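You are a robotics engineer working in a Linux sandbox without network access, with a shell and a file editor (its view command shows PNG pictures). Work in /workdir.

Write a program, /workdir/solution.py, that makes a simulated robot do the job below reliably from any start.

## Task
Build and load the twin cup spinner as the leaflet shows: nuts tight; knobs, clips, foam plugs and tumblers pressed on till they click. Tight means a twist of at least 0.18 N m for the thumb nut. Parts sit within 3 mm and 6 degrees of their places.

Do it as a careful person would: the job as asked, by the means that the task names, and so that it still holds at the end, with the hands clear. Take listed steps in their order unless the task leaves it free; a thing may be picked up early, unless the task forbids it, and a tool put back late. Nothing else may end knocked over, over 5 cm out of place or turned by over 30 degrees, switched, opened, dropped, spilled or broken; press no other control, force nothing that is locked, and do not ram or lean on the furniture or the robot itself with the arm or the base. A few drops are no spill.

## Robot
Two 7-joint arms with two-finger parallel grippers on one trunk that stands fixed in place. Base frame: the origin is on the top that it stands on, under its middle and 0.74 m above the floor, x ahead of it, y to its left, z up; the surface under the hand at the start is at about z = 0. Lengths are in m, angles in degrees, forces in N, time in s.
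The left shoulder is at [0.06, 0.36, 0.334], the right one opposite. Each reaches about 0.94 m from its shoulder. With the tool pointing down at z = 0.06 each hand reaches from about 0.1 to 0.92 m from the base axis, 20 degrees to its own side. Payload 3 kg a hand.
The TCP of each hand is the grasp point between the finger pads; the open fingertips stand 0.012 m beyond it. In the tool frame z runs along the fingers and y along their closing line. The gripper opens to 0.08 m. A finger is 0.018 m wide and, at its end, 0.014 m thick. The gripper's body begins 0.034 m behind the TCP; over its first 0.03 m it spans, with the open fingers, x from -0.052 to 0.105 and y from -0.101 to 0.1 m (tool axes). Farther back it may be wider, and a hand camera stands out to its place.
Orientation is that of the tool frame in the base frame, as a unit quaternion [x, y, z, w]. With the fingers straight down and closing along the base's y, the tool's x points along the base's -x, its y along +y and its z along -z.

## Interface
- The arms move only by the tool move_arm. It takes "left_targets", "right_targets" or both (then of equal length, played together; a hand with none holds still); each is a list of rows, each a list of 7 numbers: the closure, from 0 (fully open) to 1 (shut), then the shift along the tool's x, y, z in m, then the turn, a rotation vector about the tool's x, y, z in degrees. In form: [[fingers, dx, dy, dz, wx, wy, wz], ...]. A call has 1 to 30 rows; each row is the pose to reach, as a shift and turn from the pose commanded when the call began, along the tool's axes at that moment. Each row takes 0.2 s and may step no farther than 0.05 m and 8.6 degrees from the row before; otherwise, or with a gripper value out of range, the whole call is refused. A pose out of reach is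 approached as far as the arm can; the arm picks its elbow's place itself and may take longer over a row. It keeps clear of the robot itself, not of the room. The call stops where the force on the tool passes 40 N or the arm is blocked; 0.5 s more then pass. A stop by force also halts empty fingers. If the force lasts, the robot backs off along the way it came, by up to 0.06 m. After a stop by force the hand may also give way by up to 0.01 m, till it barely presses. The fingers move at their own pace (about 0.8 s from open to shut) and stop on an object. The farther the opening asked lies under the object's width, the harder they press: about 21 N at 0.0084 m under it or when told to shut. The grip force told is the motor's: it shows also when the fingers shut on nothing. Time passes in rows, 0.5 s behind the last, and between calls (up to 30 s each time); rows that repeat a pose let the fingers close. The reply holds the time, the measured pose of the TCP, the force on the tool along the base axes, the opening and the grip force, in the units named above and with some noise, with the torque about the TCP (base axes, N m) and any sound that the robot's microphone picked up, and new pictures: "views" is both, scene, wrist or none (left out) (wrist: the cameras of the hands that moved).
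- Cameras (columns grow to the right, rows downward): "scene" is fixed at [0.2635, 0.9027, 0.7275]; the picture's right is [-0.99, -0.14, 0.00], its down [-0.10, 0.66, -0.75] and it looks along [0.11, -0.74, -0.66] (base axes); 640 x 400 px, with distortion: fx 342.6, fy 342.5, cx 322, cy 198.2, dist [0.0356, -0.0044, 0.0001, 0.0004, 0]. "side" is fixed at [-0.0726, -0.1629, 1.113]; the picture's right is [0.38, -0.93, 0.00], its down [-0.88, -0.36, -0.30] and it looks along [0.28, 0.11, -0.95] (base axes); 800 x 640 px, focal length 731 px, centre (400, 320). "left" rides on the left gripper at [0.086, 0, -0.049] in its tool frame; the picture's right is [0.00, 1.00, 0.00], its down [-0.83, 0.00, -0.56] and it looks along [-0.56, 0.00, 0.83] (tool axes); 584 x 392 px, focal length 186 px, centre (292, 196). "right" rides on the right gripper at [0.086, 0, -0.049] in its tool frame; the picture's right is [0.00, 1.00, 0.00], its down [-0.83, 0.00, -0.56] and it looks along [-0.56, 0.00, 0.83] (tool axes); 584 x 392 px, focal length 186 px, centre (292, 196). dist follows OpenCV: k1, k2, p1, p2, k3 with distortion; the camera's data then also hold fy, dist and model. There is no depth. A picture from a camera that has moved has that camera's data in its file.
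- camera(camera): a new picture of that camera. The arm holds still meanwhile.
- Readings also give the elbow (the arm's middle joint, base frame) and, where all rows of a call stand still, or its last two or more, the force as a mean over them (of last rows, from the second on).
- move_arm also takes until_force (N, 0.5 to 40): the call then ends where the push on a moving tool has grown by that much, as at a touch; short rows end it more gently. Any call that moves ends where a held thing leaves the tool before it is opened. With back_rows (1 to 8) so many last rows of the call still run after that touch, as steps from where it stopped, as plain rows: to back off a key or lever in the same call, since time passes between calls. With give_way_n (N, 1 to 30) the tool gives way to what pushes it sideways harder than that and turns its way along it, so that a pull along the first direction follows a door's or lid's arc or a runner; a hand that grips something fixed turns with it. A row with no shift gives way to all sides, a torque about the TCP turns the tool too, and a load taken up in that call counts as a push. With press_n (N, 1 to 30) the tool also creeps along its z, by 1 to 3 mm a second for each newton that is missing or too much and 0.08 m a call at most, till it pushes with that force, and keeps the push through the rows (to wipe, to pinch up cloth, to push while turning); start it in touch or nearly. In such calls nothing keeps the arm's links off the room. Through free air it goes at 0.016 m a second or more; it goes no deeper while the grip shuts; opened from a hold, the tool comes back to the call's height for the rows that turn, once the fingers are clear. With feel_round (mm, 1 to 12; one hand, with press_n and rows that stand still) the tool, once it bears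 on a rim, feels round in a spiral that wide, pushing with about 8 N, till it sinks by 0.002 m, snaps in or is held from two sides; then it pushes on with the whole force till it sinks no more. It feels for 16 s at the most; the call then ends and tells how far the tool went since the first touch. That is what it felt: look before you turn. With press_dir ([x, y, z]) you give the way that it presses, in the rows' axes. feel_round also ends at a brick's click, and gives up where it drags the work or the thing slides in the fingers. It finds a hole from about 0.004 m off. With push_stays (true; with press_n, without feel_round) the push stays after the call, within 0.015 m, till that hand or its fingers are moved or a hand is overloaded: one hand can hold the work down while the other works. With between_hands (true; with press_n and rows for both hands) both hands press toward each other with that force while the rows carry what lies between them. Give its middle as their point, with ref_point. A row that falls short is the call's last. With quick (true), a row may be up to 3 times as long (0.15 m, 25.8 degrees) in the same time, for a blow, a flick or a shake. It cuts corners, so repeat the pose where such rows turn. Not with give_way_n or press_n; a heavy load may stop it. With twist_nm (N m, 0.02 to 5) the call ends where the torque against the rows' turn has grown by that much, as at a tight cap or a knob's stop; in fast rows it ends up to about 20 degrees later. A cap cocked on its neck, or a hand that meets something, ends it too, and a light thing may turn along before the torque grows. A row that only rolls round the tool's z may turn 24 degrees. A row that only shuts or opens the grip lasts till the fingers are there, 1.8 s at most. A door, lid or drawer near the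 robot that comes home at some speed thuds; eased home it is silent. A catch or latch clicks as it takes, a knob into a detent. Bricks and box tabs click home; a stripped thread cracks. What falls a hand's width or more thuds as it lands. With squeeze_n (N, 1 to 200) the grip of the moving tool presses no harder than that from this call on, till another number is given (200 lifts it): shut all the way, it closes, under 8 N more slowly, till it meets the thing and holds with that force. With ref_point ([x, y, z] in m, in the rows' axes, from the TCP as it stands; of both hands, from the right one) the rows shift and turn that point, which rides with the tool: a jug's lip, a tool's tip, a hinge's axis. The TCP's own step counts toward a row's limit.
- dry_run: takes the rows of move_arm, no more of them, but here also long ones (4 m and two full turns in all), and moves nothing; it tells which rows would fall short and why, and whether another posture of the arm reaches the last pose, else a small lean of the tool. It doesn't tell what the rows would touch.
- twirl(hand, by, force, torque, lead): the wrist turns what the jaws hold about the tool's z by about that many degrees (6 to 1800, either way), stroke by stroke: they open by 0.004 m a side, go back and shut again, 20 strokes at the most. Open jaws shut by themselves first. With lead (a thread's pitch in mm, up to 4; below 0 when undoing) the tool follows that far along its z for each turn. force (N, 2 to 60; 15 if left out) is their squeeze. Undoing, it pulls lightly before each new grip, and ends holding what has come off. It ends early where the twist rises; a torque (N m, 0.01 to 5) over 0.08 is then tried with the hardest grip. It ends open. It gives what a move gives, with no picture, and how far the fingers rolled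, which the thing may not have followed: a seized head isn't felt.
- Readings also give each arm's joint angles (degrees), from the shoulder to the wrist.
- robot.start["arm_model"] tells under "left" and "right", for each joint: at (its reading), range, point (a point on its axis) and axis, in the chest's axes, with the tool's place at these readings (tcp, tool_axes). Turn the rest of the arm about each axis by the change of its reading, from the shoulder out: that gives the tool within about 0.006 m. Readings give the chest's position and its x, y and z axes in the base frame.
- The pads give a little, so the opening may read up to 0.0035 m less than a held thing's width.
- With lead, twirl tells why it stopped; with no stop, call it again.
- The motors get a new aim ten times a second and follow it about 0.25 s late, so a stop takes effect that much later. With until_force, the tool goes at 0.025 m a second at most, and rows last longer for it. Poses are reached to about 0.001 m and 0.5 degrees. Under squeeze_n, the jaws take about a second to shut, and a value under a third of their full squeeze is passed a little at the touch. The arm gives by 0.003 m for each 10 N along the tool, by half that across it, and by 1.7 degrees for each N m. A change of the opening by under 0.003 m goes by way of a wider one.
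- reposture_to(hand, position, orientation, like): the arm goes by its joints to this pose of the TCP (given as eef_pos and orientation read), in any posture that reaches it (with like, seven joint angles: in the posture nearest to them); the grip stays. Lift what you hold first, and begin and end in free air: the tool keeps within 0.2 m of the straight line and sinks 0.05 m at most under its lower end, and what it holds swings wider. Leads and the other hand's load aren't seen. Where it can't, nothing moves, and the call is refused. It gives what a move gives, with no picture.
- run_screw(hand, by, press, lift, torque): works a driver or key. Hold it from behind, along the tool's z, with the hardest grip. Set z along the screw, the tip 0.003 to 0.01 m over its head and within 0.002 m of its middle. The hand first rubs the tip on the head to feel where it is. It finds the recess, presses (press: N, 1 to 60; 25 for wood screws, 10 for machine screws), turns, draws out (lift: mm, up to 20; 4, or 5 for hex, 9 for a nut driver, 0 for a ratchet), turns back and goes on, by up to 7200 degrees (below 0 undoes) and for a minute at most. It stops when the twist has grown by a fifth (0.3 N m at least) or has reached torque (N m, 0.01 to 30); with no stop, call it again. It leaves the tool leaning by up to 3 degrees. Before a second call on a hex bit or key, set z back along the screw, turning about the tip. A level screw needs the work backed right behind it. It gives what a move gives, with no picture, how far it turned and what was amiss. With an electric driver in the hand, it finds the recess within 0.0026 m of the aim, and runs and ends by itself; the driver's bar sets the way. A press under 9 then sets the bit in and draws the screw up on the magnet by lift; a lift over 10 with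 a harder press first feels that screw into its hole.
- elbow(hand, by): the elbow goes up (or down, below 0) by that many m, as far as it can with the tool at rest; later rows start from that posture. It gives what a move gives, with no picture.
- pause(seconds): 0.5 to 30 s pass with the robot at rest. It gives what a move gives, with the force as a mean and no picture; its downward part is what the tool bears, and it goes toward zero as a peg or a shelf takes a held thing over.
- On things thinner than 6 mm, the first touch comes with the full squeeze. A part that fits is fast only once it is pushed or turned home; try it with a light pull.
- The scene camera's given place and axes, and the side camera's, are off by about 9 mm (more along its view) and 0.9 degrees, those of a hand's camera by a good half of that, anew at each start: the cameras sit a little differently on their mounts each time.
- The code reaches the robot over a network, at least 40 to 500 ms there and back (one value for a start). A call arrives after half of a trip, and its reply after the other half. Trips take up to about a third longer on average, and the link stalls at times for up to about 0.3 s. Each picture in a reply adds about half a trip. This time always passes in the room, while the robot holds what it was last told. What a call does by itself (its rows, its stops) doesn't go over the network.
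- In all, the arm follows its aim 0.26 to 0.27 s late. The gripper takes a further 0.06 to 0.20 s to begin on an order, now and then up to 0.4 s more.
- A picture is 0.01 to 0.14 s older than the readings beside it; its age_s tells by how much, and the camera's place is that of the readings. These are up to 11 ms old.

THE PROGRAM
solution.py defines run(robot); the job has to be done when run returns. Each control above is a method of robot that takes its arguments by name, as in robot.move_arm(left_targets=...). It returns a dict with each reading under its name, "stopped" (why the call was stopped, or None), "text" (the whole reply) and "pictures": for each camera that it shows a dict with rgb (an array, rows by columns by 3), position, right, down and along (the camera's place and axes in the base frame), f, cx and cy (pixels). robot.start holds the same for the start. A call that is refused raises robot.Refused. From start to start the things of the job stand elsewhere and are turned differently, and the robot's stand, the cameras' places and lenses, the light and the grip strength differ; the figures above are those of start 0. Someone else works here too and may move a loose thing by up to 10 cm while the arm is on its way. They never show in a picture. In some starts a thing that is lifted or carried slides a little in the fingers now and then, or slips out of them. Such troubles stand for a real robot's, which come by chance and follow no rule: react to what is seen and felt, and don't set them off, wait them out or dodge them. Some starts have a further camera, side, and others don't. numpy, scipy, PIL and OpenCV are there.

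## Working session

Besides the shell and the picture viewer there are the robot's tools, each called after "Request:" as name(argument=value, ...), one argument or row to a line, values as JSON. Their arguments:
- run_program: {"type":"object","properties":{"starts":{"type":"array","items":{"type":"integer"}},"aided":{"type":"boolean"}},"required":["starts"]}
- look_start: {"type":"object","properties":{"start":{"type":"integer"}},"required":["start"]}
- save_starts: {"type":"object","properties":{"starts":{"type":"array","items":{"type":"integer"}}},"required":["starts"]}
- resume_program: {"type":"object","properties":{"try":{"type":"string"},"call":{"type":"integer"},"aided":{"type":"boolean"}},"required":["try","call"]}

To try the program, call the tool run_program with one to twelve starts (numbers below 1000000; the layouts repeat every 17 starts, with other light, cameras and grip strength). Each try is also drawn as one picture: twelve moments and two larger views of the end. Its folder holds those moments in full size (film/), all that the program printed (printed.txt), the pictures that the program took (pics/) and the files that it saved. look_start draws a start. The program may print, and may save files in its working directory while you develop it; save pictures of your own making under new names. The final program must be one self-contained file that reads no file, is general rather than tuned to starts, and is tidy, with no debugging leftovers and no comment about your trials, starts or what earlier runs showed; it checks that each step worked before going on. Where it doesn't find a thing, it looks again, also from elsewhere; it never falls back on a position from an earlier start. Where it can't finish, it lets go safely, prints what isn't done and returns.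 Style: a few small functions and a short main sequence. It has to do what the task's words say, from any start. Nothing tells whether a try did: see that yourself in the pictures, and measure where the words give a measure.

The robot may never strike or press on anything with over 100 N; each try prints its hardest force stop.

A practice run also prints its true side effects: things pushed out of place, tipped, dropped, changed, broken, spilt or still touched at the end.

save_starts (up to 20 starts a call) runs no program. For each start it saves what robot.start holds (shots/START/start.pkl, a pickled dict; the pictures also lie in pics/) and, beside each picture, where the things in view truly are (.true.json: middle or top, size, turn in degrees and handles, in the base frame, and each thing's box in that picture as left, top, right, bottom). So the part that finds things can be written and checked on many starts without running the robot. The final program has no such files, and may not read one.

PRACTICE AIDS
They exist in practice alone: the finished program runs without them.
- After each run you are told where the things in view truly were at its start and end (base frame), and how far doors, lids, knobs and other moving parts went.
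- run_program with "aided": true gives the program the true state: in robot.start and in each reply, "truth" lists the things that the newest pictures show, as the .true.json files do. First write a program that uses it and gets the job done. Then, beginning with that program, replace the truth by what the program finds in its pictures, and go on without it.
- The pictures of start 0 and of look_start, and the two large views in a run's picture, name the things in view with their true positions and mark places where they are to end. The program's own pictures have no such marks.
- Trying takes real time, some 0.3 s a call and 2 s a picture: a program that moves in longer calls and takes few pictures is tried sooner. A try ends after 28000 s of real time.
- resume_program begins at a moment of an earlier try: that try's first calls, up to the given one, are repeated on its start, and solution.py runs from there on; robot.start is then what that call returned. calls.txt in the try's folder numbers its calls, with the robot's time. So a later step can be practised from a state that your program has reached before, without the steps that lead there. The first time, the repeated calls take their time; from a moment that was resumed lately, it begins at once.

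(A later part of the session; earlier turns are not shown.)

View /workdir/v/a.png

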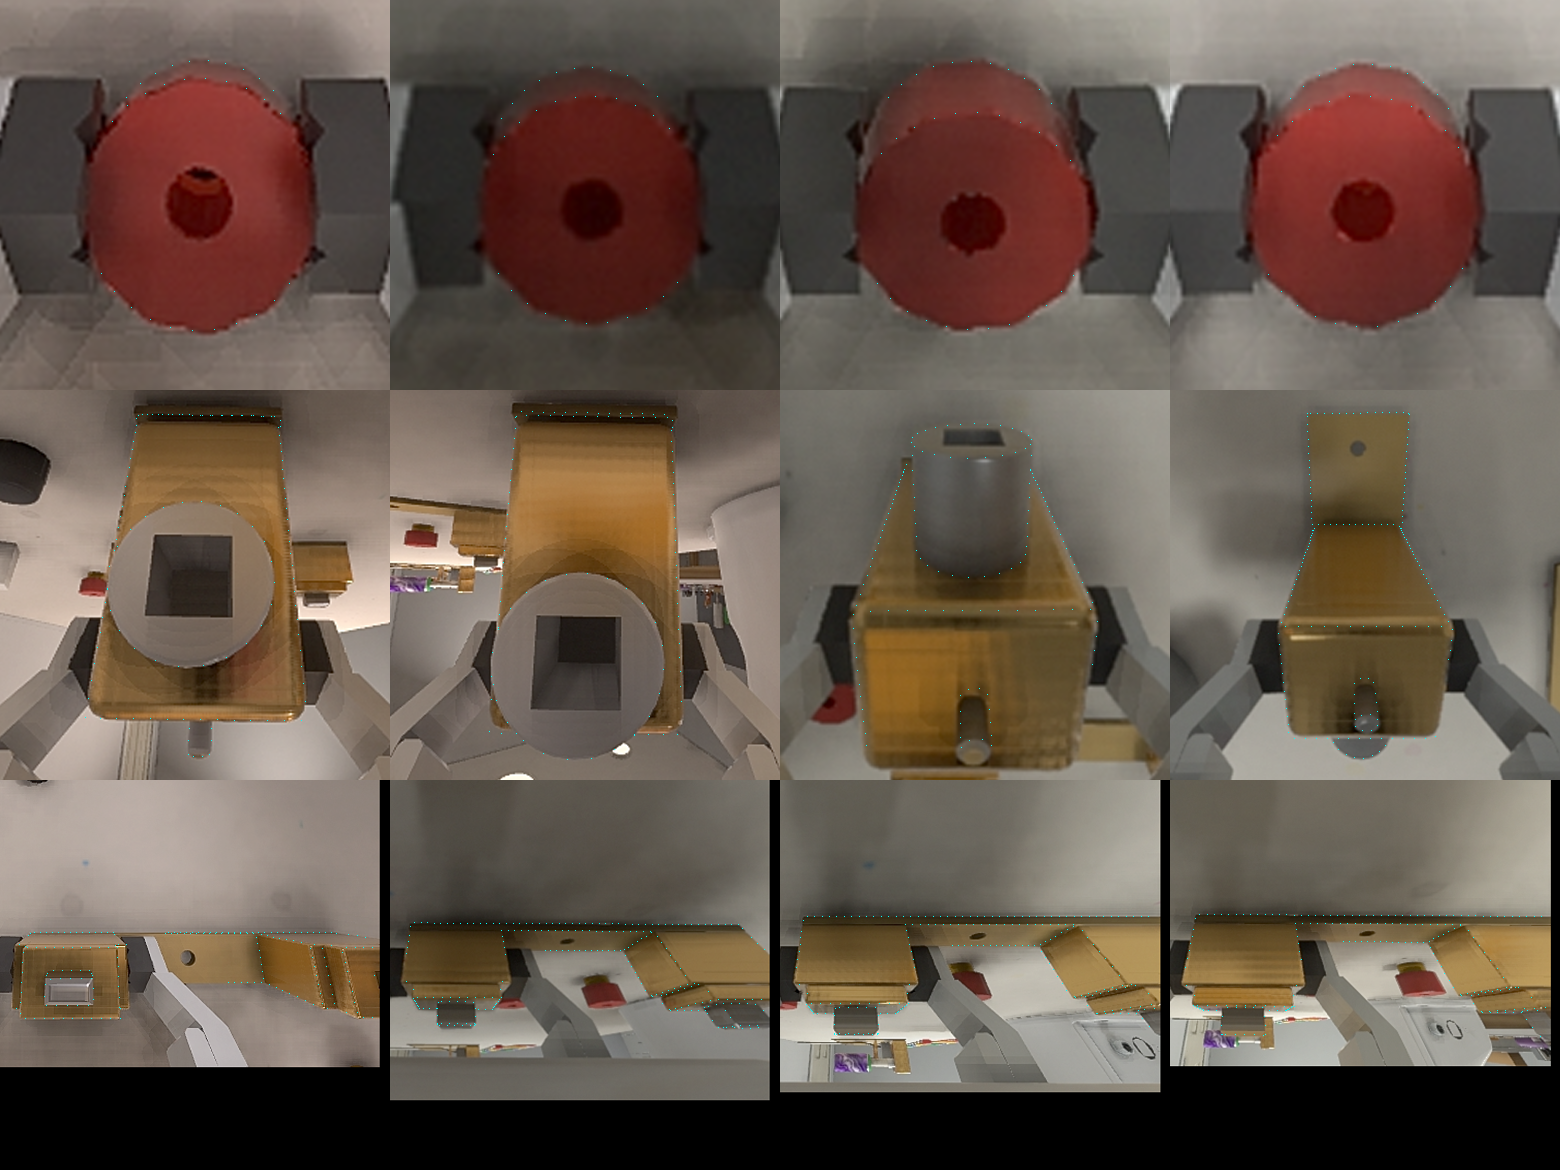

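```bash
cd /workdir && wc -l src/*.py dev/*.py && cat src/10_geom.py src/20_parts.py src/25_kinds.py
```

```text
   227 src/10_geom.py
    50 src/20_parts.py
    83 src/25_kinds.py
   127 src/30_kin.py
   226 src/40_arm.py
   247 src/50_vision.py
   154 src/60_plan.py
   169 src/70_survey.py
   260 src/80_skills.py
   103 src/90_main.py
    45 dev/base0.py
    65 dev/base1.py
    58 dev/base2.py
   121 dev/dfit.py
    18 dev/fake.py
    26 dev/kin.py
    33 dev/m_parts.py
    13 dev/m_plate.py
    13 dev/models.py
    10 dev/mont.py
    81 dev/off.py
    23 dev/ov.py
    19 dev/p1.py
     3 dev/pf.py
    31 dev/pfit.py
    13 dev/sh.py
     7 dev/shots.py
    36 dev/survey1.py
     5 dev/sv.py
   102 dev/wrap.py
  2368 total
"""Builds and loads the twin cup spinner. Lengths are in mm, angles in degrees, poses are 4 x 4 matrices."""
import itertools
import re
from functools import cached_property

import cv2
import numpy as np
from numpy.linalg import inv, norm
from scipy.spatial.distance import cdist
from scipy.spatial.transform import Rotation

cv2.setNumThreads(1)
X, Y, Z = np.eye(3)
FAR = 40.0  # clearances beyond this don't matter
TRIES = 6
RANDOM = np.random.default_rng(0)


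class Trouble(Exception):
    """A step did not work out."""


# ---------------------------------------------------------------- geometry

def pose(shift=(0, 0, 0), turn=(0, 0, 0)):
    """The pose with this shift and rotation vector."""
    result = np.eye(4)
    result[:3, :3], result[:3, 3] = cv2.Rodrigues(np.radians(turn, dtype=float))[0], shift
    return result


def axes_pose(origin, x, z):
    return np.vstack([np.column_stack([x, np.cross(z, x), z, origin]), [0, 0, 0, 1]])


def turn_about(point, turn):
    return pose(point, turn) @ pose(-np.asarray(point, float))


def turn_of(frame):
    return np.degrees(Rotation.from_matrix(frame[..., :3, :3]).as_rotvec())


def apply(frame, points):
    """Points carried by a pose, or by each of several."""
    return points @ np.swapaxes(frame[..., :3, :3], -1, -2) + frame[..., None, :3, 3]


def unit(vector):
    return vector / np.maximum(norm(vector, axis=-1, keepdims=True), 1e-9)


def between(first, last, step, turn_step):
    """Evenly spaced poses that lead from first to last."""
    shift, turn = last[:3, 3] - first[:3, 3], turn_of(inv(first) @ last)
    count = int(max(norm(shift) / step, norm(turn) / turn_step)) + 1
    return [pose(shift * k / count) @ first @ pose(turn=turn * k / count) for k in range(1, count + 1)]


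class Solid:
    """A box whose edges along one axis may be rounded; fully rounded, it is a cylinder."""

    def __init__(self, x, y, z, radius=0.0, axis=2, colour=None):
        low, high = np.array([span if np.ndim(span) else (-span, span) for span in (x, y, z)], float).T
        self.centre, self.half, self.radius, self.colour = (low + high) / 2, (high - low) / 2, radius, colour
        self.order = [(axis + 1) % 3, (axis + 2) % 3, axis]
        self.u, self.v, self.w = np.eye(3)[self.order]
        self.length = self.half[axis]
        self.core = (self.half - radius) * (self.u + self.v)

    def distance(self, points):
        u, v, w = (abs(points[..., k] - self.centre[k]) - self.half[k] for k in self.order)
        u, v = u + self.radius, v + self.radius
        side = np.hypot(np.maximum(u, 0), np.maximum(v, 0)) + np.minimum(np.maximum(u, v), 0) - self.radius
        return np.hypot(np.maximum(side, 0), np.maximum(w, 0)) + np.minimum(np.maximum(side, w), 0)

    def outward(self, angles):
        """Side normals at these angles (radians) and the outline's points that belong to them."""
        normals = np.outer(np.cos(angles), self.u) + np.outer(np.sin(angles), self.v)
        return normals, self.centre + np.sign(normals) * self.core + self.radius * normals

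    def outline(self, step):
        """Points and tangents round the middle cross-section."""
        corners = self.outward((np.arange(64) + 0.5) * np.pi / 32)[1]
        sides = np.roll(corners, -1, 0) - corners
        ends = np.cumsum(norm(sides, axis=1))
        count = max(int(ends[-1] / step), 8)
        along = (np.arange(count) + 0.5) * ends[-1] / count
        k = np.searchsorted(ends, along)
        return corners[k] + sides[k] - unit(sides[k]) * (ends[k] - along)[:, None], unit(sides[k])

    def skin(self, step):
        """Points all over the surface."""
        loop = np.vstack([self.outline(step)[0], self.outward(np.pi / 4 * np.arange(1, 8, 2))[1]])
        heights = np.linspace(-self.length, self.length, int(2 * self.length / step) + 2)
        spans = [np.linspace(-h, h, int(2 * h / step) + 2)[1:-1] for h in self.half[self.order[:2]]]
        cap = self.centre + np.reshape([a * self.u + b * self.v for a, b in itertools.product(*spans)], (-1, 3))
        cap = cap[self.distance(cap) < 0]
        return np.vstack([loop + h * self.w for h in heights] + [cap + h * self.w for h in heights[[0, -1]]])

    def creases(self, step):
        """Points and tangents along the sharp edges."""
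        loop, tangents = self.outline(step)
        lines = [(loop + h * self.w, tangents) for h in (-self.length, self.length)]
        return lines + (self.uprights(np.pi / 4 * np.arange(1, 8, 2), step) if not self.radius else [])

    def limbs(self, eye, step):
        """Points and tangents along the two lines where the rounded side turns away from the eye."""
        angles = (np.arange(180) + 0.5) * np.pi / 90
        normals, points = self.outward(angles)
        facing = ((eye - points) * normals).sum(1) > 0
        return self.uprights(angles[facing != np.roll(facing, 1)], step) if self.radius else []

    def uprights(self, angles, step):
        heights = np.linspace(-self.length, self.length, int(2 * self.length / step) + 2)[1:-1, None]
        return [(foot + heights * self.w, np.tile(self.w, (len(heights), 1))) for foot in self.outward(angles)[1]]

    @cached_property
    def faces(self):
        normals, points = self.outward(np.linspace(0, 2 * np.pi, 24 if self.radius else 4, endpoint=False))
        offsets = np.r_[(normals * points).sum(1), self.length + np.array([1, -1]) * (self.centre @ self.w)]
        return np.vstack([normals, self.w, -self.w]), offsets - 0.1 - 0.009 * self.radius

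    def hides(self, points, eye):
        normals, offsets = self.faces
        slope = normals @ (eye - points).T + 1e-9
        crossing = (offsets[:, None] - normals @ points.T) / slope
        return np.where(slope < 0, crossing, 0).max(0) < np.where(slope > 0, crossing, 1).min(0)


def cylinder(radius, span, axis=2, at=(0, 0), colour=None):
    spans = [(c - radius, c + radius) for c in at]
    spans.insert(axis, span)
    return Solid(*spans, radius, axis, colour)


class Shape:
    """A union of solids."""

    def __init__(self, *solids, step=10.0):
        self.solids, self.step = solids, step
        low = np.min([s.centre - s.half for s in solids], 0)
        high = np.max([s.centre + s.half for s in solids], 0)
        self.centre, self.size = (low + high) / 2, high - low
        self.corners = np.array(list(itertools.product(*zip(low, high))))

    def distance(self, points):
        return np.min([s.distance(points) for s in self.solids], 0)

    def hides(self, points, eye):
        return np.any([s.hides(points, eye) for s in self.solids], 0)

    @cached_property
    def skin(self):
        points = np.vstack([s.skin(self.step) for s in self.solids])
        return points[self.distance(points) > -0.2]

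    @cached_property
    def patches(self):
        """For each colour, points on the surface, away from the edges."""
        found = {}
        for solid in self.solids:
            if solid.colour not in (None, 'steel') and np.sort(solid.half)[1] > 3:
                points = solid.skin(self.step / 2)
                inner = (abs(points - solid.centre) < solid.half - 1.5).sum(1) >= 2 - bool(solid.radius)
                found.setdefault(solid.colour, []).append(points[inner & (self.distance(points) > -0.2)])
        return [(colour, RANDOM.permutation(np.vstack(points))[:150]) for colour, points in found.items()]

    @cached_property
    def creases(self):
        """For each solid, its sharp edges without the seams where it runs flush into a like one."""
        found = []
        for solid in self.solids:
            points, tangents = map(np.vstack, zip(*solid.creases(self.step / 3)))
            across = unit(np.cross(tangents, (0.3, 0.5, 0.8)))
            ring = [points + 0.3 * (np.cos(a) * across + np.sin(a) * np.cross(tangents, across))
                    for a in np.arange(12) * np.pi / 6]
            alike = Shape(*(s for s in self.solids if s.colour == solid.colour))
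            sharp = ~np.isin((alike.distance(np.array(ring)) < 0).sum(0), (5, 6, 7, 12))
            found.append((points[sharp], tangents[sharp]))
        return found

    def edges(self, eye):
        """Points and tangents of the edges that a camera at this point can tell apart.

        Black shows only its outline, a thin blue wall only its lit rim, any other thin solid only its outline."""
        lines = [(*line, np.full(len(line[0]), k)) for k, solid in enumerate(self.solids)
                 for line in [self.creases[k]] + solid.limbs(eye, self.step / 3)]
        points, tangents, owner = map(np.concatenate, zip(*lines))
        seen = ~self.hides(points, eye)
        points, tangents, owner = points[seen], tangents[seen], owner[seen]
        beyond, plain = points + 200 * unit(points - eye), np.ones(len(points), bool)
        black = np.array([solid.colour == 'black' for solid in self.solids])[owner]
        for k, solid in enumerate(self.solids):
            which = black if solid.colour == 'black' else owner == k
            if solid.colour == 'black' or norm(eye - solid.centre) > 70 * solid.half.min():
                plain[which] &= solid.hides(points[which], beyond[which]) == (solid.colour == 'blue')
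        return points[plain], tangents[plain]


class Thing:
    """A shape that stands somewhere in the room."""

    def __init__(self, name, shape, place=None):
        self.name, self.shape, self.pose = name, shape, place

    @property
    def centre(self):
        return apply(self.pose, self.shape.centre)[0]


def clearance(points, things, radii=0.0):
    """For each row of points, how far the balls round them stay from the things."""
    flat = points.reshape(-1, 3)
    radii = np.broadcast_to(radii, points.shape[:-1]).ravel()
    best, reach = np.full(len(flat), FAR), FAR + radii.max()
    low, high = flat.min(0) - reach, flat.max(0) + reach
    for thing in things:
        corners = apply(thing.pose, thing.shape.corners)
        first, last = corners.min(0), corners.max(0)
        if (first < high).all() and (last > low).all():
            near = np.flatnonzero(flat[:, 2] < last[2] + reach)
            near = near[((flat[near] > first - reach) & (flat[near] < last + reach)).all(1)]
            distance = thing.shape.distance(apply(inv(thing.pose), flat[near])) - radii[near]
            best[near] = np.minimum(best[near], distance)
    return best.reshape(points.shape[:-1]).min(-1)


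# ---------------------------------------------------------------- the kit

def mirrored(*spans):
    """A span and its mirror image."""
    return [(low, high) for a, b in spans for low, high in ((a, b), (-b, -a))]


STUDS = np.array([(-170, -60, 0), (-170, 60, 0), (-15, 0, 0)], float)


def plate_shape():
    solids = [Solid(190, 100, (0, 7), colour='gold')]
    solids += [cylinder(3, (7, 20), at=stud[:2], colour='steel') for stud in STUDS]
    for lane, side in itertools.product((-60, 60), (-1, 1)):
        for x, y, length, width in ((-115, 26.5 * side, 25, 2), (-15 + 14.5 * side, 0, 2, 16),
                                    (100 + 73 * side, 0, 2, 12), (100, 30 * side, 50, 2)):
            solids.append(Solid((x - length, x + length), (lane + y - width, lane + y + width), (7, 10), colour='black'))
    return Shape(*solids, step=18.0)


def arm_shape(colour):
    return Shape(Solid((-85, -63), 6, 6, colour='steel'), cylinder(11, (-63, 85), 0, colour='white'),
                 cylinder(15, (10.5, 18.5), 0, colour=colour))


PLATE = plate_shape()
MOTOR = Shape(Solid((-62, 34), 24, (0, 3), colour='gold'), Solid((-8, 36), 23.5, (3, 85.5), 4, colour='gold'),
              cylinder(3, (85.5, 96), at=(14, 0), colour='steel'), cylinder(13, (36, 62), 0, (0, 61.5), 'steel'))
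BRIDGE = Shape(Solid(12, 83, (0, 3), colour='gold'),
               *(Solid(12, y, (3, 28), colour='gold') for y in mirrored((37, 83))),
               *(Solid(12, y, (28, 34), colour='gold') for y in mirrored((42, 78))),
               *(Solid(4, y, (34, 42), colour='steel') for y in mirrored((52, 68))))
NUT = Shape(cylinder(9.5, (0, 6)), cylinder(12.8, (6, 18.5), colour='red'), step=7.0)
KNOB = Shape(cylinder(10.6, (0, 18), colour='black'), step=7.0)
SADDLE = Shape(Solid(12, 18, (0, 14.5), colour='white'),
               *(Solid(12, y, (14.5, 30), colour='white') for y in mirrored((11.5, 18))), step=8.0)
CLIP = Shape(Solid(12, 23, (46, 53), colour='black'),
             *(Solid(12, y, (0, 46), colour='black') for y in mirrored((19, 23))), step=8.0)
TRAY = Shape(Solid(69, 26, (0, 2), colour='blue'),
             *(Solid(66, y, (0, 16), colour='blue') for y in mirrored((24.5, 27))),
             *(Solid(x, 23, (0, 16), colour='blue') for x in mirrored((67.5, 70))))
ARMS = {colour: arm_shape(colour) for colour in ('green', 'pink')}
PLUGS = {colour: Shape(cylinder(23, (0, 126), colour=colour), step=12.0) for colour in ('green', 'pink')}
TUMBLERS = {colour: Shape(cylinder(26.5, (0, 130), colour=colour), step=12.0) for colour in ('white', 'black')}

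RACK = Shape(Solid(58, 50, (0, 8)), *(Solid(x, 50, (0, 24)) for x in mirrored((38, 52))))
LEAFLET = Shape(Solid((0, 4), 211, (7, 103)), Solid((-0.5, 0), (-185, -54), (19, 87), colour='gold'), step=24.0)
LEAFLET_STAND = Shape(Solid((0, 12), 212, (0, 308)), Solid((0, 130), 170, (0, 308)))
LEAN = pose(turn=31 * Y)

class Grasp:
    """The tool's pose in a part's frame, the part's width there, and a cost for being less than ideal."""

    def __init__(self, tool, width, cost):
        self.tool, self.width, self.cost = tool, width, cost


def grasps(points, width, closing=Y, pitches=range(-45, 46, 15), ideal=0, cost=0):
    """Grasps at some points, the best first, pitched about the closing line, with the camera on either side."""
    return [Grasp(pose(point, pitch * closing) @ axes_pose(np.zeros(3), side * np.cross(Z, closing), -Z), width,
                  cost + 6 * k + 0.3 * abs(pitch - ideal))
            for k, point in enumerate(points) for pitch in pitches for side in (1, -1)]


class Kind:
    """A kind of part: how it looks, how it is held and how it goes on."""

    def __init__(self, shape, likeness, folds, holds, entry, force, clicks=False, rest=np.eye(4)):
        self.shape, self.likeness, self.folds, self.rests = shape, likeness, folds, [rest]
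        self.entry, self.force, self.clicks = np.array(entry, float), force, clicks
        self.grasps = holds[::2] if folds == ROUND else holds
        self.turns = np.array([pose(turn=360 * k / folds * Z) for k in range(folds)])


def sleeve_grasps(width, top):
    tilts = (-90, -75, -60, -45, -30, 30, 45, 60, 75, 90)
    holds = grasps([(0, 0, top - depth) for depth in (45, 28, 14)], width, pitches=tilts)
    for hold in holds:
        hold.cost = 0.2 * (hold.tool[2, 3] - top + 45)
    return holds


ROUND = 24
NUT_TRAVEL = 6.7  # how far a nut runs down its stud
TIGHT = 0.23  # N m
DRAG_LEVER = 170  # how far from its middle the plate rubs on the bench
KINDS = {
    'motor': Kind(MOTOR, 0.67, 1, grasps([(14, 0, 70), (14, 0, 76)], 48)
                  + grasps([(14, y, z) for y, z in ((16, 33), (-16, 33), (22, 82), (-22, 82), (0, 88.5))], 44, X,
                           range(-75, 76, 15), cost=80), (0, 0, 17), 8),
    'bridge': Kind(BRIDGE, 0.6, 2, grasps([(0, 60, 22)], 46) + grasps([(0, 60, 22)], 24, X, cost=60), (0, 0, 17), 8),
    'nut': Kind(NUT, 0.85, ROUND, grasps([(0, 0, 18), (0, 0, 21.5)], 25.5, pitches=range(-63, 64, 9)), (0, 0, 7.5), 4),
    'knob': Kind(KNOB, 0.9, ROUND, grasps([(0, 0, 16), (0, 0, 19), (0, 0, 22)], 21), (0, 0, 13), 12, True),
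    'saddle': Kind(SADDLE, 0.45, 2, grasps([(0, 0, 21), (0, 0, 26)], 36)[::2]
                   + grasps([(0, 0, 17), (0, 14, 24), (0, -14, 24)], 24, X, cost=50)[::2], (0, 0, 11), 8),
    'tray': Kind(TRAY, 0.8, 2, grasps([(0, 0, 17.5), (0, 0, 20.5), (25, 0, 20.5), (-25, 0, 20.5)], 54)[::2],
                 (0, 0, 7), 6),
    'clip': Kind(CLIP, 0.76, 2, grasps([(0, 0, 44)], 46)[::2]
                 + grasps([(0, 0, 59.5), (0, 19, 55), (0, -19, 55)], 24, X, cost=80)[::2], (0, 0, 48), 12, True),
    **{f'{colour} arm': Kind(shape, 0.52, 1, grasps([(70, 0, 0), (76, 0, 0)], 22, pitches=range(-60, 61, 15))
                             + grasps([(14.5, 0, 0)], 30, cost=40), (26, 0, 0), 6, rest=pose(27 * Z))
       for colour, shape in ARMS.items()},
    **{f'{colour} plug': Kind(shape, 0.84, ROUND, sleeve_grasps(46, 128), (71, 0, 0), 12, True)
       for colour, shape in PLUGS.items()},
    **{f'{colour} tumbler': Kind(shape, likeness, ROUND, sleeve_grasps(53, 130), (122, 0, 0), 12, True)
       for (colour, shape), likeness in zip(TUMBLERS.items(), (0.58, 0.9))},
}


SEARCH_ORDER = ('motor', 'bridge', 'nut', 'clip', 'knob', 'saddle', 'green plug', 'pink plug', 'black tumbler', 'tray',
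                'green arm', 'pink arm', 'white tumbler')


def leaflet_steps():
    """The kinds of the parts and their places on the plate, in the leaflet's order."""
    def pair(kinds, x, z, turn=0 * Y):
        return [(kind, pose((x, lane, z), turn)) for kind, lane in zip(kinds, (60, -60))]

    return (pair(['motor'] * 2, -124, 7) + [('bridge', pose((-15, 0, 7)))]
            + pair(['nut'] * 2, -170, 10 + NUT_TRAVEL) + [('nut', pose((-15, 0, 10 + NUT_TRAVEL)))]
            + pair(['knob'] * 2, -110, 93) + pair(['saddle'] * 2, -15, 41) + pair(['tray'] * 2, 100, 7)
            + pair(['green arm', 'pink arm'], 1, 68) + pair(['clip'] * 2, -15, 35)
            + pair(['green plug', 'pink plug'], 20, 68, 90 * Y)
            + pair(['white tumbler', 'black tumbler'], 31, 68, 90 * Y))


class Part(Thing):
    """A part of the kit. Once fitted, it has a place on the plate; while astray, it is not where its pose says."""

    def __init__(self, name):
        super().__init__(name, KINDS[name].shape)
        self.kind, self.place, self.astray = KINDS[name], None, True
```

```bash
cd /workdir && cat src/30_kin.py src/40_arm.py
```

```text
# ---------------------------------------------------------------- the arms' geometry

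CAMERA = pose((86, 0, -49), (-26.76, -26.76, 87.09))  # a hand camera's nominal mount
PALM = Shape(Solid(23, 102, (-62, -34), 8), Solid(32, 104, (-132, -62), 20),
             Solid((76, 106), 16, (-72, -34)), Solid((25, 85), 10, (-100, -60)),
             Solid((-53, -25), 15, (-95, -46)), step=14.0)
FINGER = np.array([(x, y, z) for z, half, thick in ((12, 9, 14), (4, 9, 14), (-4, 9, 14), (-10, 9.5, 18), (-16, 10, 22),
                                                    (-22, 10.5, 26.5), (-30, 10.5, 26.5))
                   for x in (-half, 0, half) for y in (0, thick / 2, thick)])
HAND_BALLS, HAND_RADIUS = np.array([(0, -70, -80), (0, 0, -80), (0, 70, -80), (70, 0, -65), (0, 0, -20)], float), 42.0


def hand_points(gap):
    finger = FINGER + gap / 2 * Y
    return np.vstack([PALM.skin, finger, finger * (1, -1, 1)])


def spin(axis, angles):
    """Rotation matrices about one axis."""
    cross, angles = np.cross(np.eye(3), axis), np.radians(angles)[..., None, None]
    return np.eye(3) + np.sin(angles) * cross + (1 - np.cos(angles)) * (cross @ cross)


def rotate(matrices, vectors):
    return (matrices @ vectors[..., None])[..., 0]


def angle_about(axis, first, second):
    along = (first @ axis) * (second @ axis)
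    return np.degrees(np.arctan2(np.cross(first, second) @ axis, (first * second).sum(-1) - along))


def two_turns(outer, inner, first, second, sign):
    """The angles about two square axes that carry one vector to another; NaN where there are none."""
    a, b = second @ outer, first @ inner
    with np.errstate(invalid='ignore'):
        c = sign * np.sqrt((first * first).sum(-1) - a * a - b * b)
    middle = a[..., None] * outer + b[..., None] * inner + c[..., None] * np.cross(outer, inner)
    return angle_about(outer, middle, second), angle_about(inner, first, middle)


class Linkage:
    """The kinematics of one arm."""

    def __init__(self, start, name):
        model = start['arm_model'][name]
        chest = axes_pose(1000 * np.array(start['chest position']), *np.array(start['chest axes'])[[0, 2]])
        self.zero, (self.low, self.high) = np.array(model['at']), np.array(model['range']).T
        self.points = apply(chest, 1000 * np.array(model['point']))
        self.axes = unit(np.array(model['axis']) @ chest[:3, :3].T)
        self.tool = chest @ axes_pose(1000 * np.array(model['tcp']), *np.array(model['tool_axes'])[[0, 2]])

    def forward(self, postures):
        """The tool's poses and the joints' points and axes."""
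        frames, step = np.tile(np.eye(4), (2, len(postures), 1, 1))
        points, axes = np.zeros((2, len(postures), 7, 3))
        for j, (point, axis) in enumerate(zip(self.points, self.axes)):
            points[:, j], axes[:, j] = apply(frames, point[None])[:, 0], frames[:, :3, :3] @ axis
            step[:, :3, :3] = spin(axis, postures[:, j] - self.zero[j])
            step[:, :3, 3] = point - step[:, :3, :3] @ point
            frames = frames @ step
        return frames @ self.tool, points, axes

    def balls(self, postures):
        """The tool's poses, and centres and radii of balls that cover the arm from the shoulder to the hand."""
        tools, points, axes = self.forward(postures)
        shoulder, upper, elbow, wrist = (points[:, j] for j in (1, 2, 3, 5))
        forearm = axes[:, 4] * ((elbow - wrist) * axes[:, 4]).sum(1, keepdims=True)
        balls = [(shoulder + side * 65 * axes[:, 1], 66) for side in (-1, 1)]
        balls += [(shoulder + t * (upper - shoulder), 65) for t in (0.3, 0.55, 0.8)]
        balls += [(wrist + t * forearm, 62) for t in (0.85, 0.65)]
        for side in (-1, 1):
            balls += [(elbow + side * 58 * axes[:, 3], 62), (wrist + side * 55 * axes[:, 5], 62)]
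            balls += [(wrist + t * forearm + side * 60 * axes[:, 5], 48) for t in (0.45, 0.22)]
        balls += [(tools[:, :3, 3] - back * tools[:, :3, 2], 52) for back in (245, 200, 155)]
        return tools, np.stack([b[0] for b in balls], 1), np.array([b[1] for b in balls], float)

    def slack(self, postures):
        return np.minimum(postures - self.low, self.high - postures).min(-1)

    def postures(self, tools, step=12.0):
        """Postures that reach these poses, on every branch and for many angles of the last joint, and whose they are."""
        a, (shoulder, elbow, wrist, last) = self.axes, self.points[[1, 3, 5, 6]]
        which, q7, side = (v.ravel() for v in np.meshgrid(
            np.arange(len(tools)), np.arange(self.low[6] + 5, self.high[6], step) - self.zero[6], (-1, 1)))
        motion, undo = (np.asarray(tools) @ inv(self.tool))[which], spin(a[6], -q7)
        turned = motion[:, :3, :3] @ undo
        back = shoulder - motion[:, :3, 3] - rotate(motion[:, :3, :3], last + undo @ (wrist - last))
        lower, upper = wrist - elbow, shoulder - elbow
        with np.errstate(invalid='ignore'):
            bend = np.degrees(np.arccos((lower @ lower + upper @ upper - (back * back).sum(1))
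                                        / (2 * norm(lower) * norm(upper))))
        now = angle_about(a[3], upper, lower)
        q4 = np.sign(now) * bend - now
        q5, q6 = two_turns(a[4], a[5], rotate(turned.swapaxes(1, 2), back), spin(a[3], -q4) @ upper - lower, side)
        rest, found = turned @ (spin(a[3], q4) @ spin(a[4], q5) @ spin(a[5], q6)).swapaxes(1, 2), []
        for flip in (-1, 1):
            q1, q2 = two_turns(a[0], a[1], np.tile(a[2], (len(q7), 1)), rest @ a[2], flip)
            q3 = angle_about(a[2], a[1], rotate((spin(a[0], q1) @ spin(a[1], q2)).swapaxes(1, 2), rest @ a[1]))
            found.append((np.column_stack([q1, q2, q3, q4, q5, q6, q7]) + self.zero - self.low) % 360 + self.low)
        found = np.vstack(found)
        within = self.slack(found) > 4
        return found[within], np.tile(which, 2)[within]

    def track(self, postures, paths):
        """How each posture changes, by the least joint motion, along its path of tool poses; NaN where it can't."""
        trail = [postures]
        for tools in np.swapaxes(paths, 0, 1):
            for _ in range(3):
                now, points, axes = self.forward(postures)
                error = np.c_[(tools - now)[:, :3, 3], 5 * turn_of(tools[:, :3, :3] @ now[:, :3, :3].swapaxes(1, 2))]
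                jacobian = np.dstack([np.cross(axes, now[:, None, :3, 3] - points) * np.pi / 180, 5 * axes])
                weights = np.linalg.solve(jacobian.swapaxes(1, 2) @ jacobian + 0.02 * np.eye(6), error[..., None])
                postures = postures + np.clip(jacobian @ weights, -25, 25)[..., 0]
            trail.append(np.where(norm(error, axis=1, keepdims=True) < 3, postures, np.nan))
        return np.stack(trail, 1)

    def strain(self, postures):
        """A cost for cramped, stretched or twisted postures."""
        cramped = 2.5 * np.maximum(18 - self.slack(postures), 0) + 1.5 * np.maximum(55 - postures[..., 3], 0)
        return cramped + abs(postures) @ (0.05, 0, 0.15, 0, 0.15, 0, 0)


def distance_in_joints(first, second):
    return 0.2 * abs(first - second).max(-1) + 0.05 * abs(first - second).sum(-1)


# ---------------------------------------------------------------- moving the arms

OPEN = 80.0
BASE = Shape(Solid((-150, 76), 92, (0, 25), 70), Solid((-130, 70), 70, (0, 140), 68), cylinder(60, (0, 334)))
MAST = Shape(cylinder(24, (0, 830)), Solid((-40, 120), 70, (740, 950)))
MAST_FOOT = Shape(Solid((-95, 85), 34, (60, 105), 10), cylinder(50, (0, 60), at=(10, 0)))


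class Cell:
    """The robot, its last readings and all that is known to stand round it."""

    def __init__(self, robot):
        self.robot, self.reading = robot, robot.start
        self.arms = [Arm(self, name) for name in ('left', 'right')]
        self.fixtures = [Thing('bench', Shape(Solid(3000, 3000, (-500, 0))), pose()),
                         Thing('mast', MAST, pose((10, 0, 90), -13 * Y)), Thing('mast', MAST_FOOT, pose())]
        self.fixtures += [Thing('base', BASE, pose(arm.points[1] * (1, 1, 0))) for arm in self.arms]
        self.room, self.parts, self.plate = {}, [], Thing('plate', PLATE)
        self.plate.kind = Kind(PLATE, 1, 1, [], 0 * Z, 0)
        self.attempt, self.failures = None, []  # the tool's pose at the present piece of work, and at those that failed

    def obstacles(self, *but):
        held = [arm.load for arm in self.arms] + [part for part in self.parts if part.astray]
        return [thing for thing in (*self.fixtures, *self.room.values(), self.plate, *self.parts)
                if thing.pose is not None and thing not in but and thing not in held]

    def choose_homes(self):
        """Picks for each arm a high posture to wait in, turned outward as far as the walls allow."""
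        homes = np.array([(-turn, -25, 0, 115, 0, 85, 0) for turn in (75, 50, 25, 0)], float)
        for arm in self.arms:
            arm.home = homes[np.argmax(np.r_[arm.body_room(homes[:-1]) > 30, True])]

    def call(self, control, **arguments):
        try:
            self.reading = getattr(self.robot, control)(**arguments)
        except self.robot.Refused as refusal:
            raise Trouble(f'{control} was refused: {refusal}') from None
        return self.reading


class Arm(Linkage):
    def __init__(self, cell, name):
        super().__init__(cell.reading, name)
        self.cell, self.name, self.mount, self.closure = cell, name, CAMERA, 0.0
        self.load, self.hold, self.held_gap = None, None, 0  # what the hand holds, its pose in the tool frame, its width
        self.seen = None  # the load's pose in the tool frame as the camera had it at first
        self.home, self.trail = None, []  # the posture to wait in; the poses that lead back to free air

    def read(self, key):
        return np.array(self.cell.reading[f'{self.name}_{key}'])

    @property
    def other(self):
        return next(arm for arm in self.cell.arms if arm is not self)

    @property
    def posture(self):
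        return self.read('joint angles')

    @property
    def gap(self):
        return 1000 * self.read('finger_gap')

    @property
    def pose(self):
        return pose(1000 * self.read('eef_pos'), Rotation.from_quat(self.read('orientation')).as_rotvec(degrees=True))

    def body_room(self, postures, other=None):
        """How far the arm, its hand aside, stays from the room and from the other arm in the given posture."""
        tools, balls, radii = self.balls(postures)
        room = clearance(balls[:, 4:], self.cell.obstacles(), radii[4:])
        hand = apply(tools, HAND_BALLS)
        folded = (norm(hand[:, :, None] - balls[:, None, :7], axis=-1) - radii[:7] - HAND_RADIUS).min((1, 2))
        room = np.minimum(room, folded)
        if other is not None:
            tool, theirs, sizes = self.other.balls(other[None])
            ours, theirs = np.hstack([balls, hand]), np.vstack([theirs[0], apply(tool[0], HAND_BALLS)])
            hands = np.full(len(HAND_BALLS), HAND_RADIUS)
            apart = cdist(ours.reshape(-1, 3), theirs) - np.r_[sizes, hands]
            room = np.minimum(room, (apart.min(1).reshape(len(ours), -1) - np.r_[radii, hands]).min(1) - 10)
        return room

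    def room(self, postures, other=None):
        """How far the arm, its hand and its load stay from everything else."""
        points = hand_points(self.gap)[::3]
        if self.load:
            points = np.vstack([points, apply(self.hold, self.load.shape.skin[::2])])
        hand = clearance(apply(self.forward(postures)[0], points), self.cell.obstacles())
        return np.minimum(hand, self.body_room(postures, self.other.posture if other is None else other))

    def route(self, goal, margin=22.0):
        """Postures that lead clear of everything from the present one to the goal."""
        ends = np.array([self.posture, goal])
        slack = np.minimum(self.room(ends) - 2, margin)

        def free(first, last):
            steps = np.linspace(first, last, int(abs(last - first).max() / 2.5) + 3)
            needed = np.min(slack + 0.6 * abs(steps[:, None] - ends).max(-1), 1).clip(max=margin)
            return all((self.room(steps[k::n]) >= needed[k::n]).all() for k, n in ((2, 6), (0, 1)))

        if free(*ends):
            return [goal]
        trees = [[[end]] for end in ends]
        for spread in (10, 25, 45, 70):
            shares = RANDOM.uniform(0, 1, (150, 1))
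            vias = ends[0] + shares * (goal - ends[0]) + RANDOM.normal(0, spread, (150, 7))
            vias = vias.clip(self.low + 12, self.high - 12)
            vias = vias[self.room(vias) > margin + 5]
            for via in vias[np.argsort(norm(vias[:, None] - ends, axis=-1).sum(1))][:20]:
                nearest = [sorted(tree, key=lambda way: len(way) * 60 + norm(way[-1] - via))[:2] for tree in trees]
                ways = [next((way + [via] for way in near if free(way[-1], via)), None) for near in nearest]
                if all(ways):
                    return ways[0][1:] + ways[1][-2::-1]
                for tree, way in zip(trees, ways):
                    tree += [way] if way else []
        raise Trouble(f'no free way for the {self.name} arm')

    def travel(self, goal, tool=None):
        """Goes by the joints to a posture, ending exactly on the tool's pose if one is given."""
        stops, last = [], self.posture
        for via in self.route(goal):
            stops, last = stops + self.legs(last, via), via
        for stop in stops:
            self.swing(stop, tool if stop is stops[-1] else None)
            if abs(self.posture - stop).max() > 25:
                raise Trouble(f'the {self.name} arm took another posture')

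    def swing(self, goal, tool=None):
        """One move by the joints; where that is refused, as near the other arm, the last bit goes by rows."""
        tool = self.forward(goal[None])[0][0] if tool is None else tool
        try:
            reply = self.cell.call('reposture_to', hand=self.name, position=(tool[:3, 3] / 1000).tolist(), like=goal.tolist(),
                                   orientation=Rotation.from_matrix(tool[:3, :3]).as_quat().tolist())
        except Trouble:
            if abs(goal - self.posture).max() < 20:
                self.slide(tool, 15)
            else:
                self.swing((self.posture + goal) / 2)
                self.swing(goal, tool)
        else:
            self.checked(reply)

    def legs(self, first, last):
        """Splits a move by the joints until the tool keeps near a straight line in each leg."""
        path = self.forward(np.linspace(first, last, 7))[0][:, :3, 3]
        bulge, sag = norm(path - np.linspace(*path[[0, -1]], 7), axis=1).max(), path[[0, -1], 2].min() - path[:, 2].min()
        if bulge < 120 and sag < 25 and abs(last - first).max() < 130:
            return [last]
        return self.legs(first, (first + last) / 2) + self.legs((first + last) / 2, last)

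    def checked(self, reply):
        if reply['stopped']:
            raise Trouble(f"the {self.name} arm stopped: {reply['stopped']}")
        return reply

    def play(self, tools, closures=None, start=None, **options):
        """Runs the tool through poses in one call; start is the commanded pose, if that isn't the measured one."""
        steps = inv(self.pose if start is None else start) @ np.array(tools)
        closures = closures or [self.closure] * len(tools)
        rows, self.closure = np.c_[closures, steps[:, :3, 3] / 1000, turn_of(steps)], closures[-1]
        return self.cell.call('move_arm', **{f'{self.name}_targets': rows.tolist()}, **options)

    def slide(self, tool, step=25.0, **options):
        """Moves the tool along a straight line; tells whether it got there without a touch."""
        tools = between(self.pose, tool, step, 7.0)
        for k in range(0, len(tools), 28):
            reply = self.play(tools[k:k + 28], **options)
            if reply['stopped'] and 'until_force' in options:
                return False
            self.checked(reply)
        if norm(self.pose[:3, 3] - tool[:3, 3]) > 5 or norm(turn_of(inv(self.pose) @ tool)) > 3:
            raise Trouble(f'the {self.name} arm fell short')
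        return True

    def still(self, rows=1, **options):
        """Rows without any shift, for the fingers or for pressing."""
        targets = [[self.closure] + [0.0] * 6] * rows
        return self.cell.call('move_arm', **{f'{self.name}_targets': targets}, **options)

    def jaws(self, gap, **options):
        self.closure = float(np.clip(1 - gap / OPEN, 0, 1))
        return self.still(**options)

    def best_posture(self, tools, margin=25.0):
        """Of all ways to reach one of these poses, the roomy one that is nearest: its cost, the posture, the pose."""
        postures, which = self.postures(tools)
        cost = self.strain(postures) + distance_in_joints(postures, self.posture)
        order = np.argsort(cost)[:300]
        for chunk in np.array_split(order, len(order) // 30 + 1) if len(order) else ():
            for k in chunk[self.room(postures[chunk], self.other.home) > margin]:
                return cost[k], postures[k], tools[which[k]]
        return np.inf, None, None

    def ways(self, paths, costs, groups):
        """The best ways to run through paths of tool poses: their costs, first postures and paths' numbers."""
        postures, which = self.postures(paths[:, 0])
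        rank = costs[which] + self.strain(postures)
        for key, most in ((which, 6), (groups[which], 40)):
            rank[rank_within(key, rank) >= most] = np.inf
        best = np.argsort(rank)[:min(np.isfinite(rank).sum(), 500)]
        trails, which = self.track(postures[best], paths[which[best], 1:]), which[best]
        good = self.slack(trails).min(1) > 3
        if not good.any():
            return [], [], which[good]
        trails, which = trails[good], which[good]
        room = self.body_room(trails[:, 1::2].reshape(-1, 7), self.other.home).reshape(len(which), -1).min(1)
        cost = costs[which] + self.strain(trails).max(1) + 2 * np.maximum(25 - room, 0)
        cost += 0.2 * abs(np.diff(trails, axis=1)).max((1, 2))
        return cost[room > 4], trails[room > 4, 0], which[room > 4]

    def go(self, posture, tool):
        self.other.park()
        self.travel(posture, tool)

    def park(self):
        if abs(self.posture - self.home).max() > 12:
            self.travel(self.home)


def rank_within(groups, costs):
    """For each entry, how many of its group cost less."""
    order, ranks = np.lexsort((costs, groups)), np.zeros(len(costs), int)
    ranks[order] = np.arange(len(costs)) - np.searchsorted(groups[order], groups[order])
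    return ranks
```

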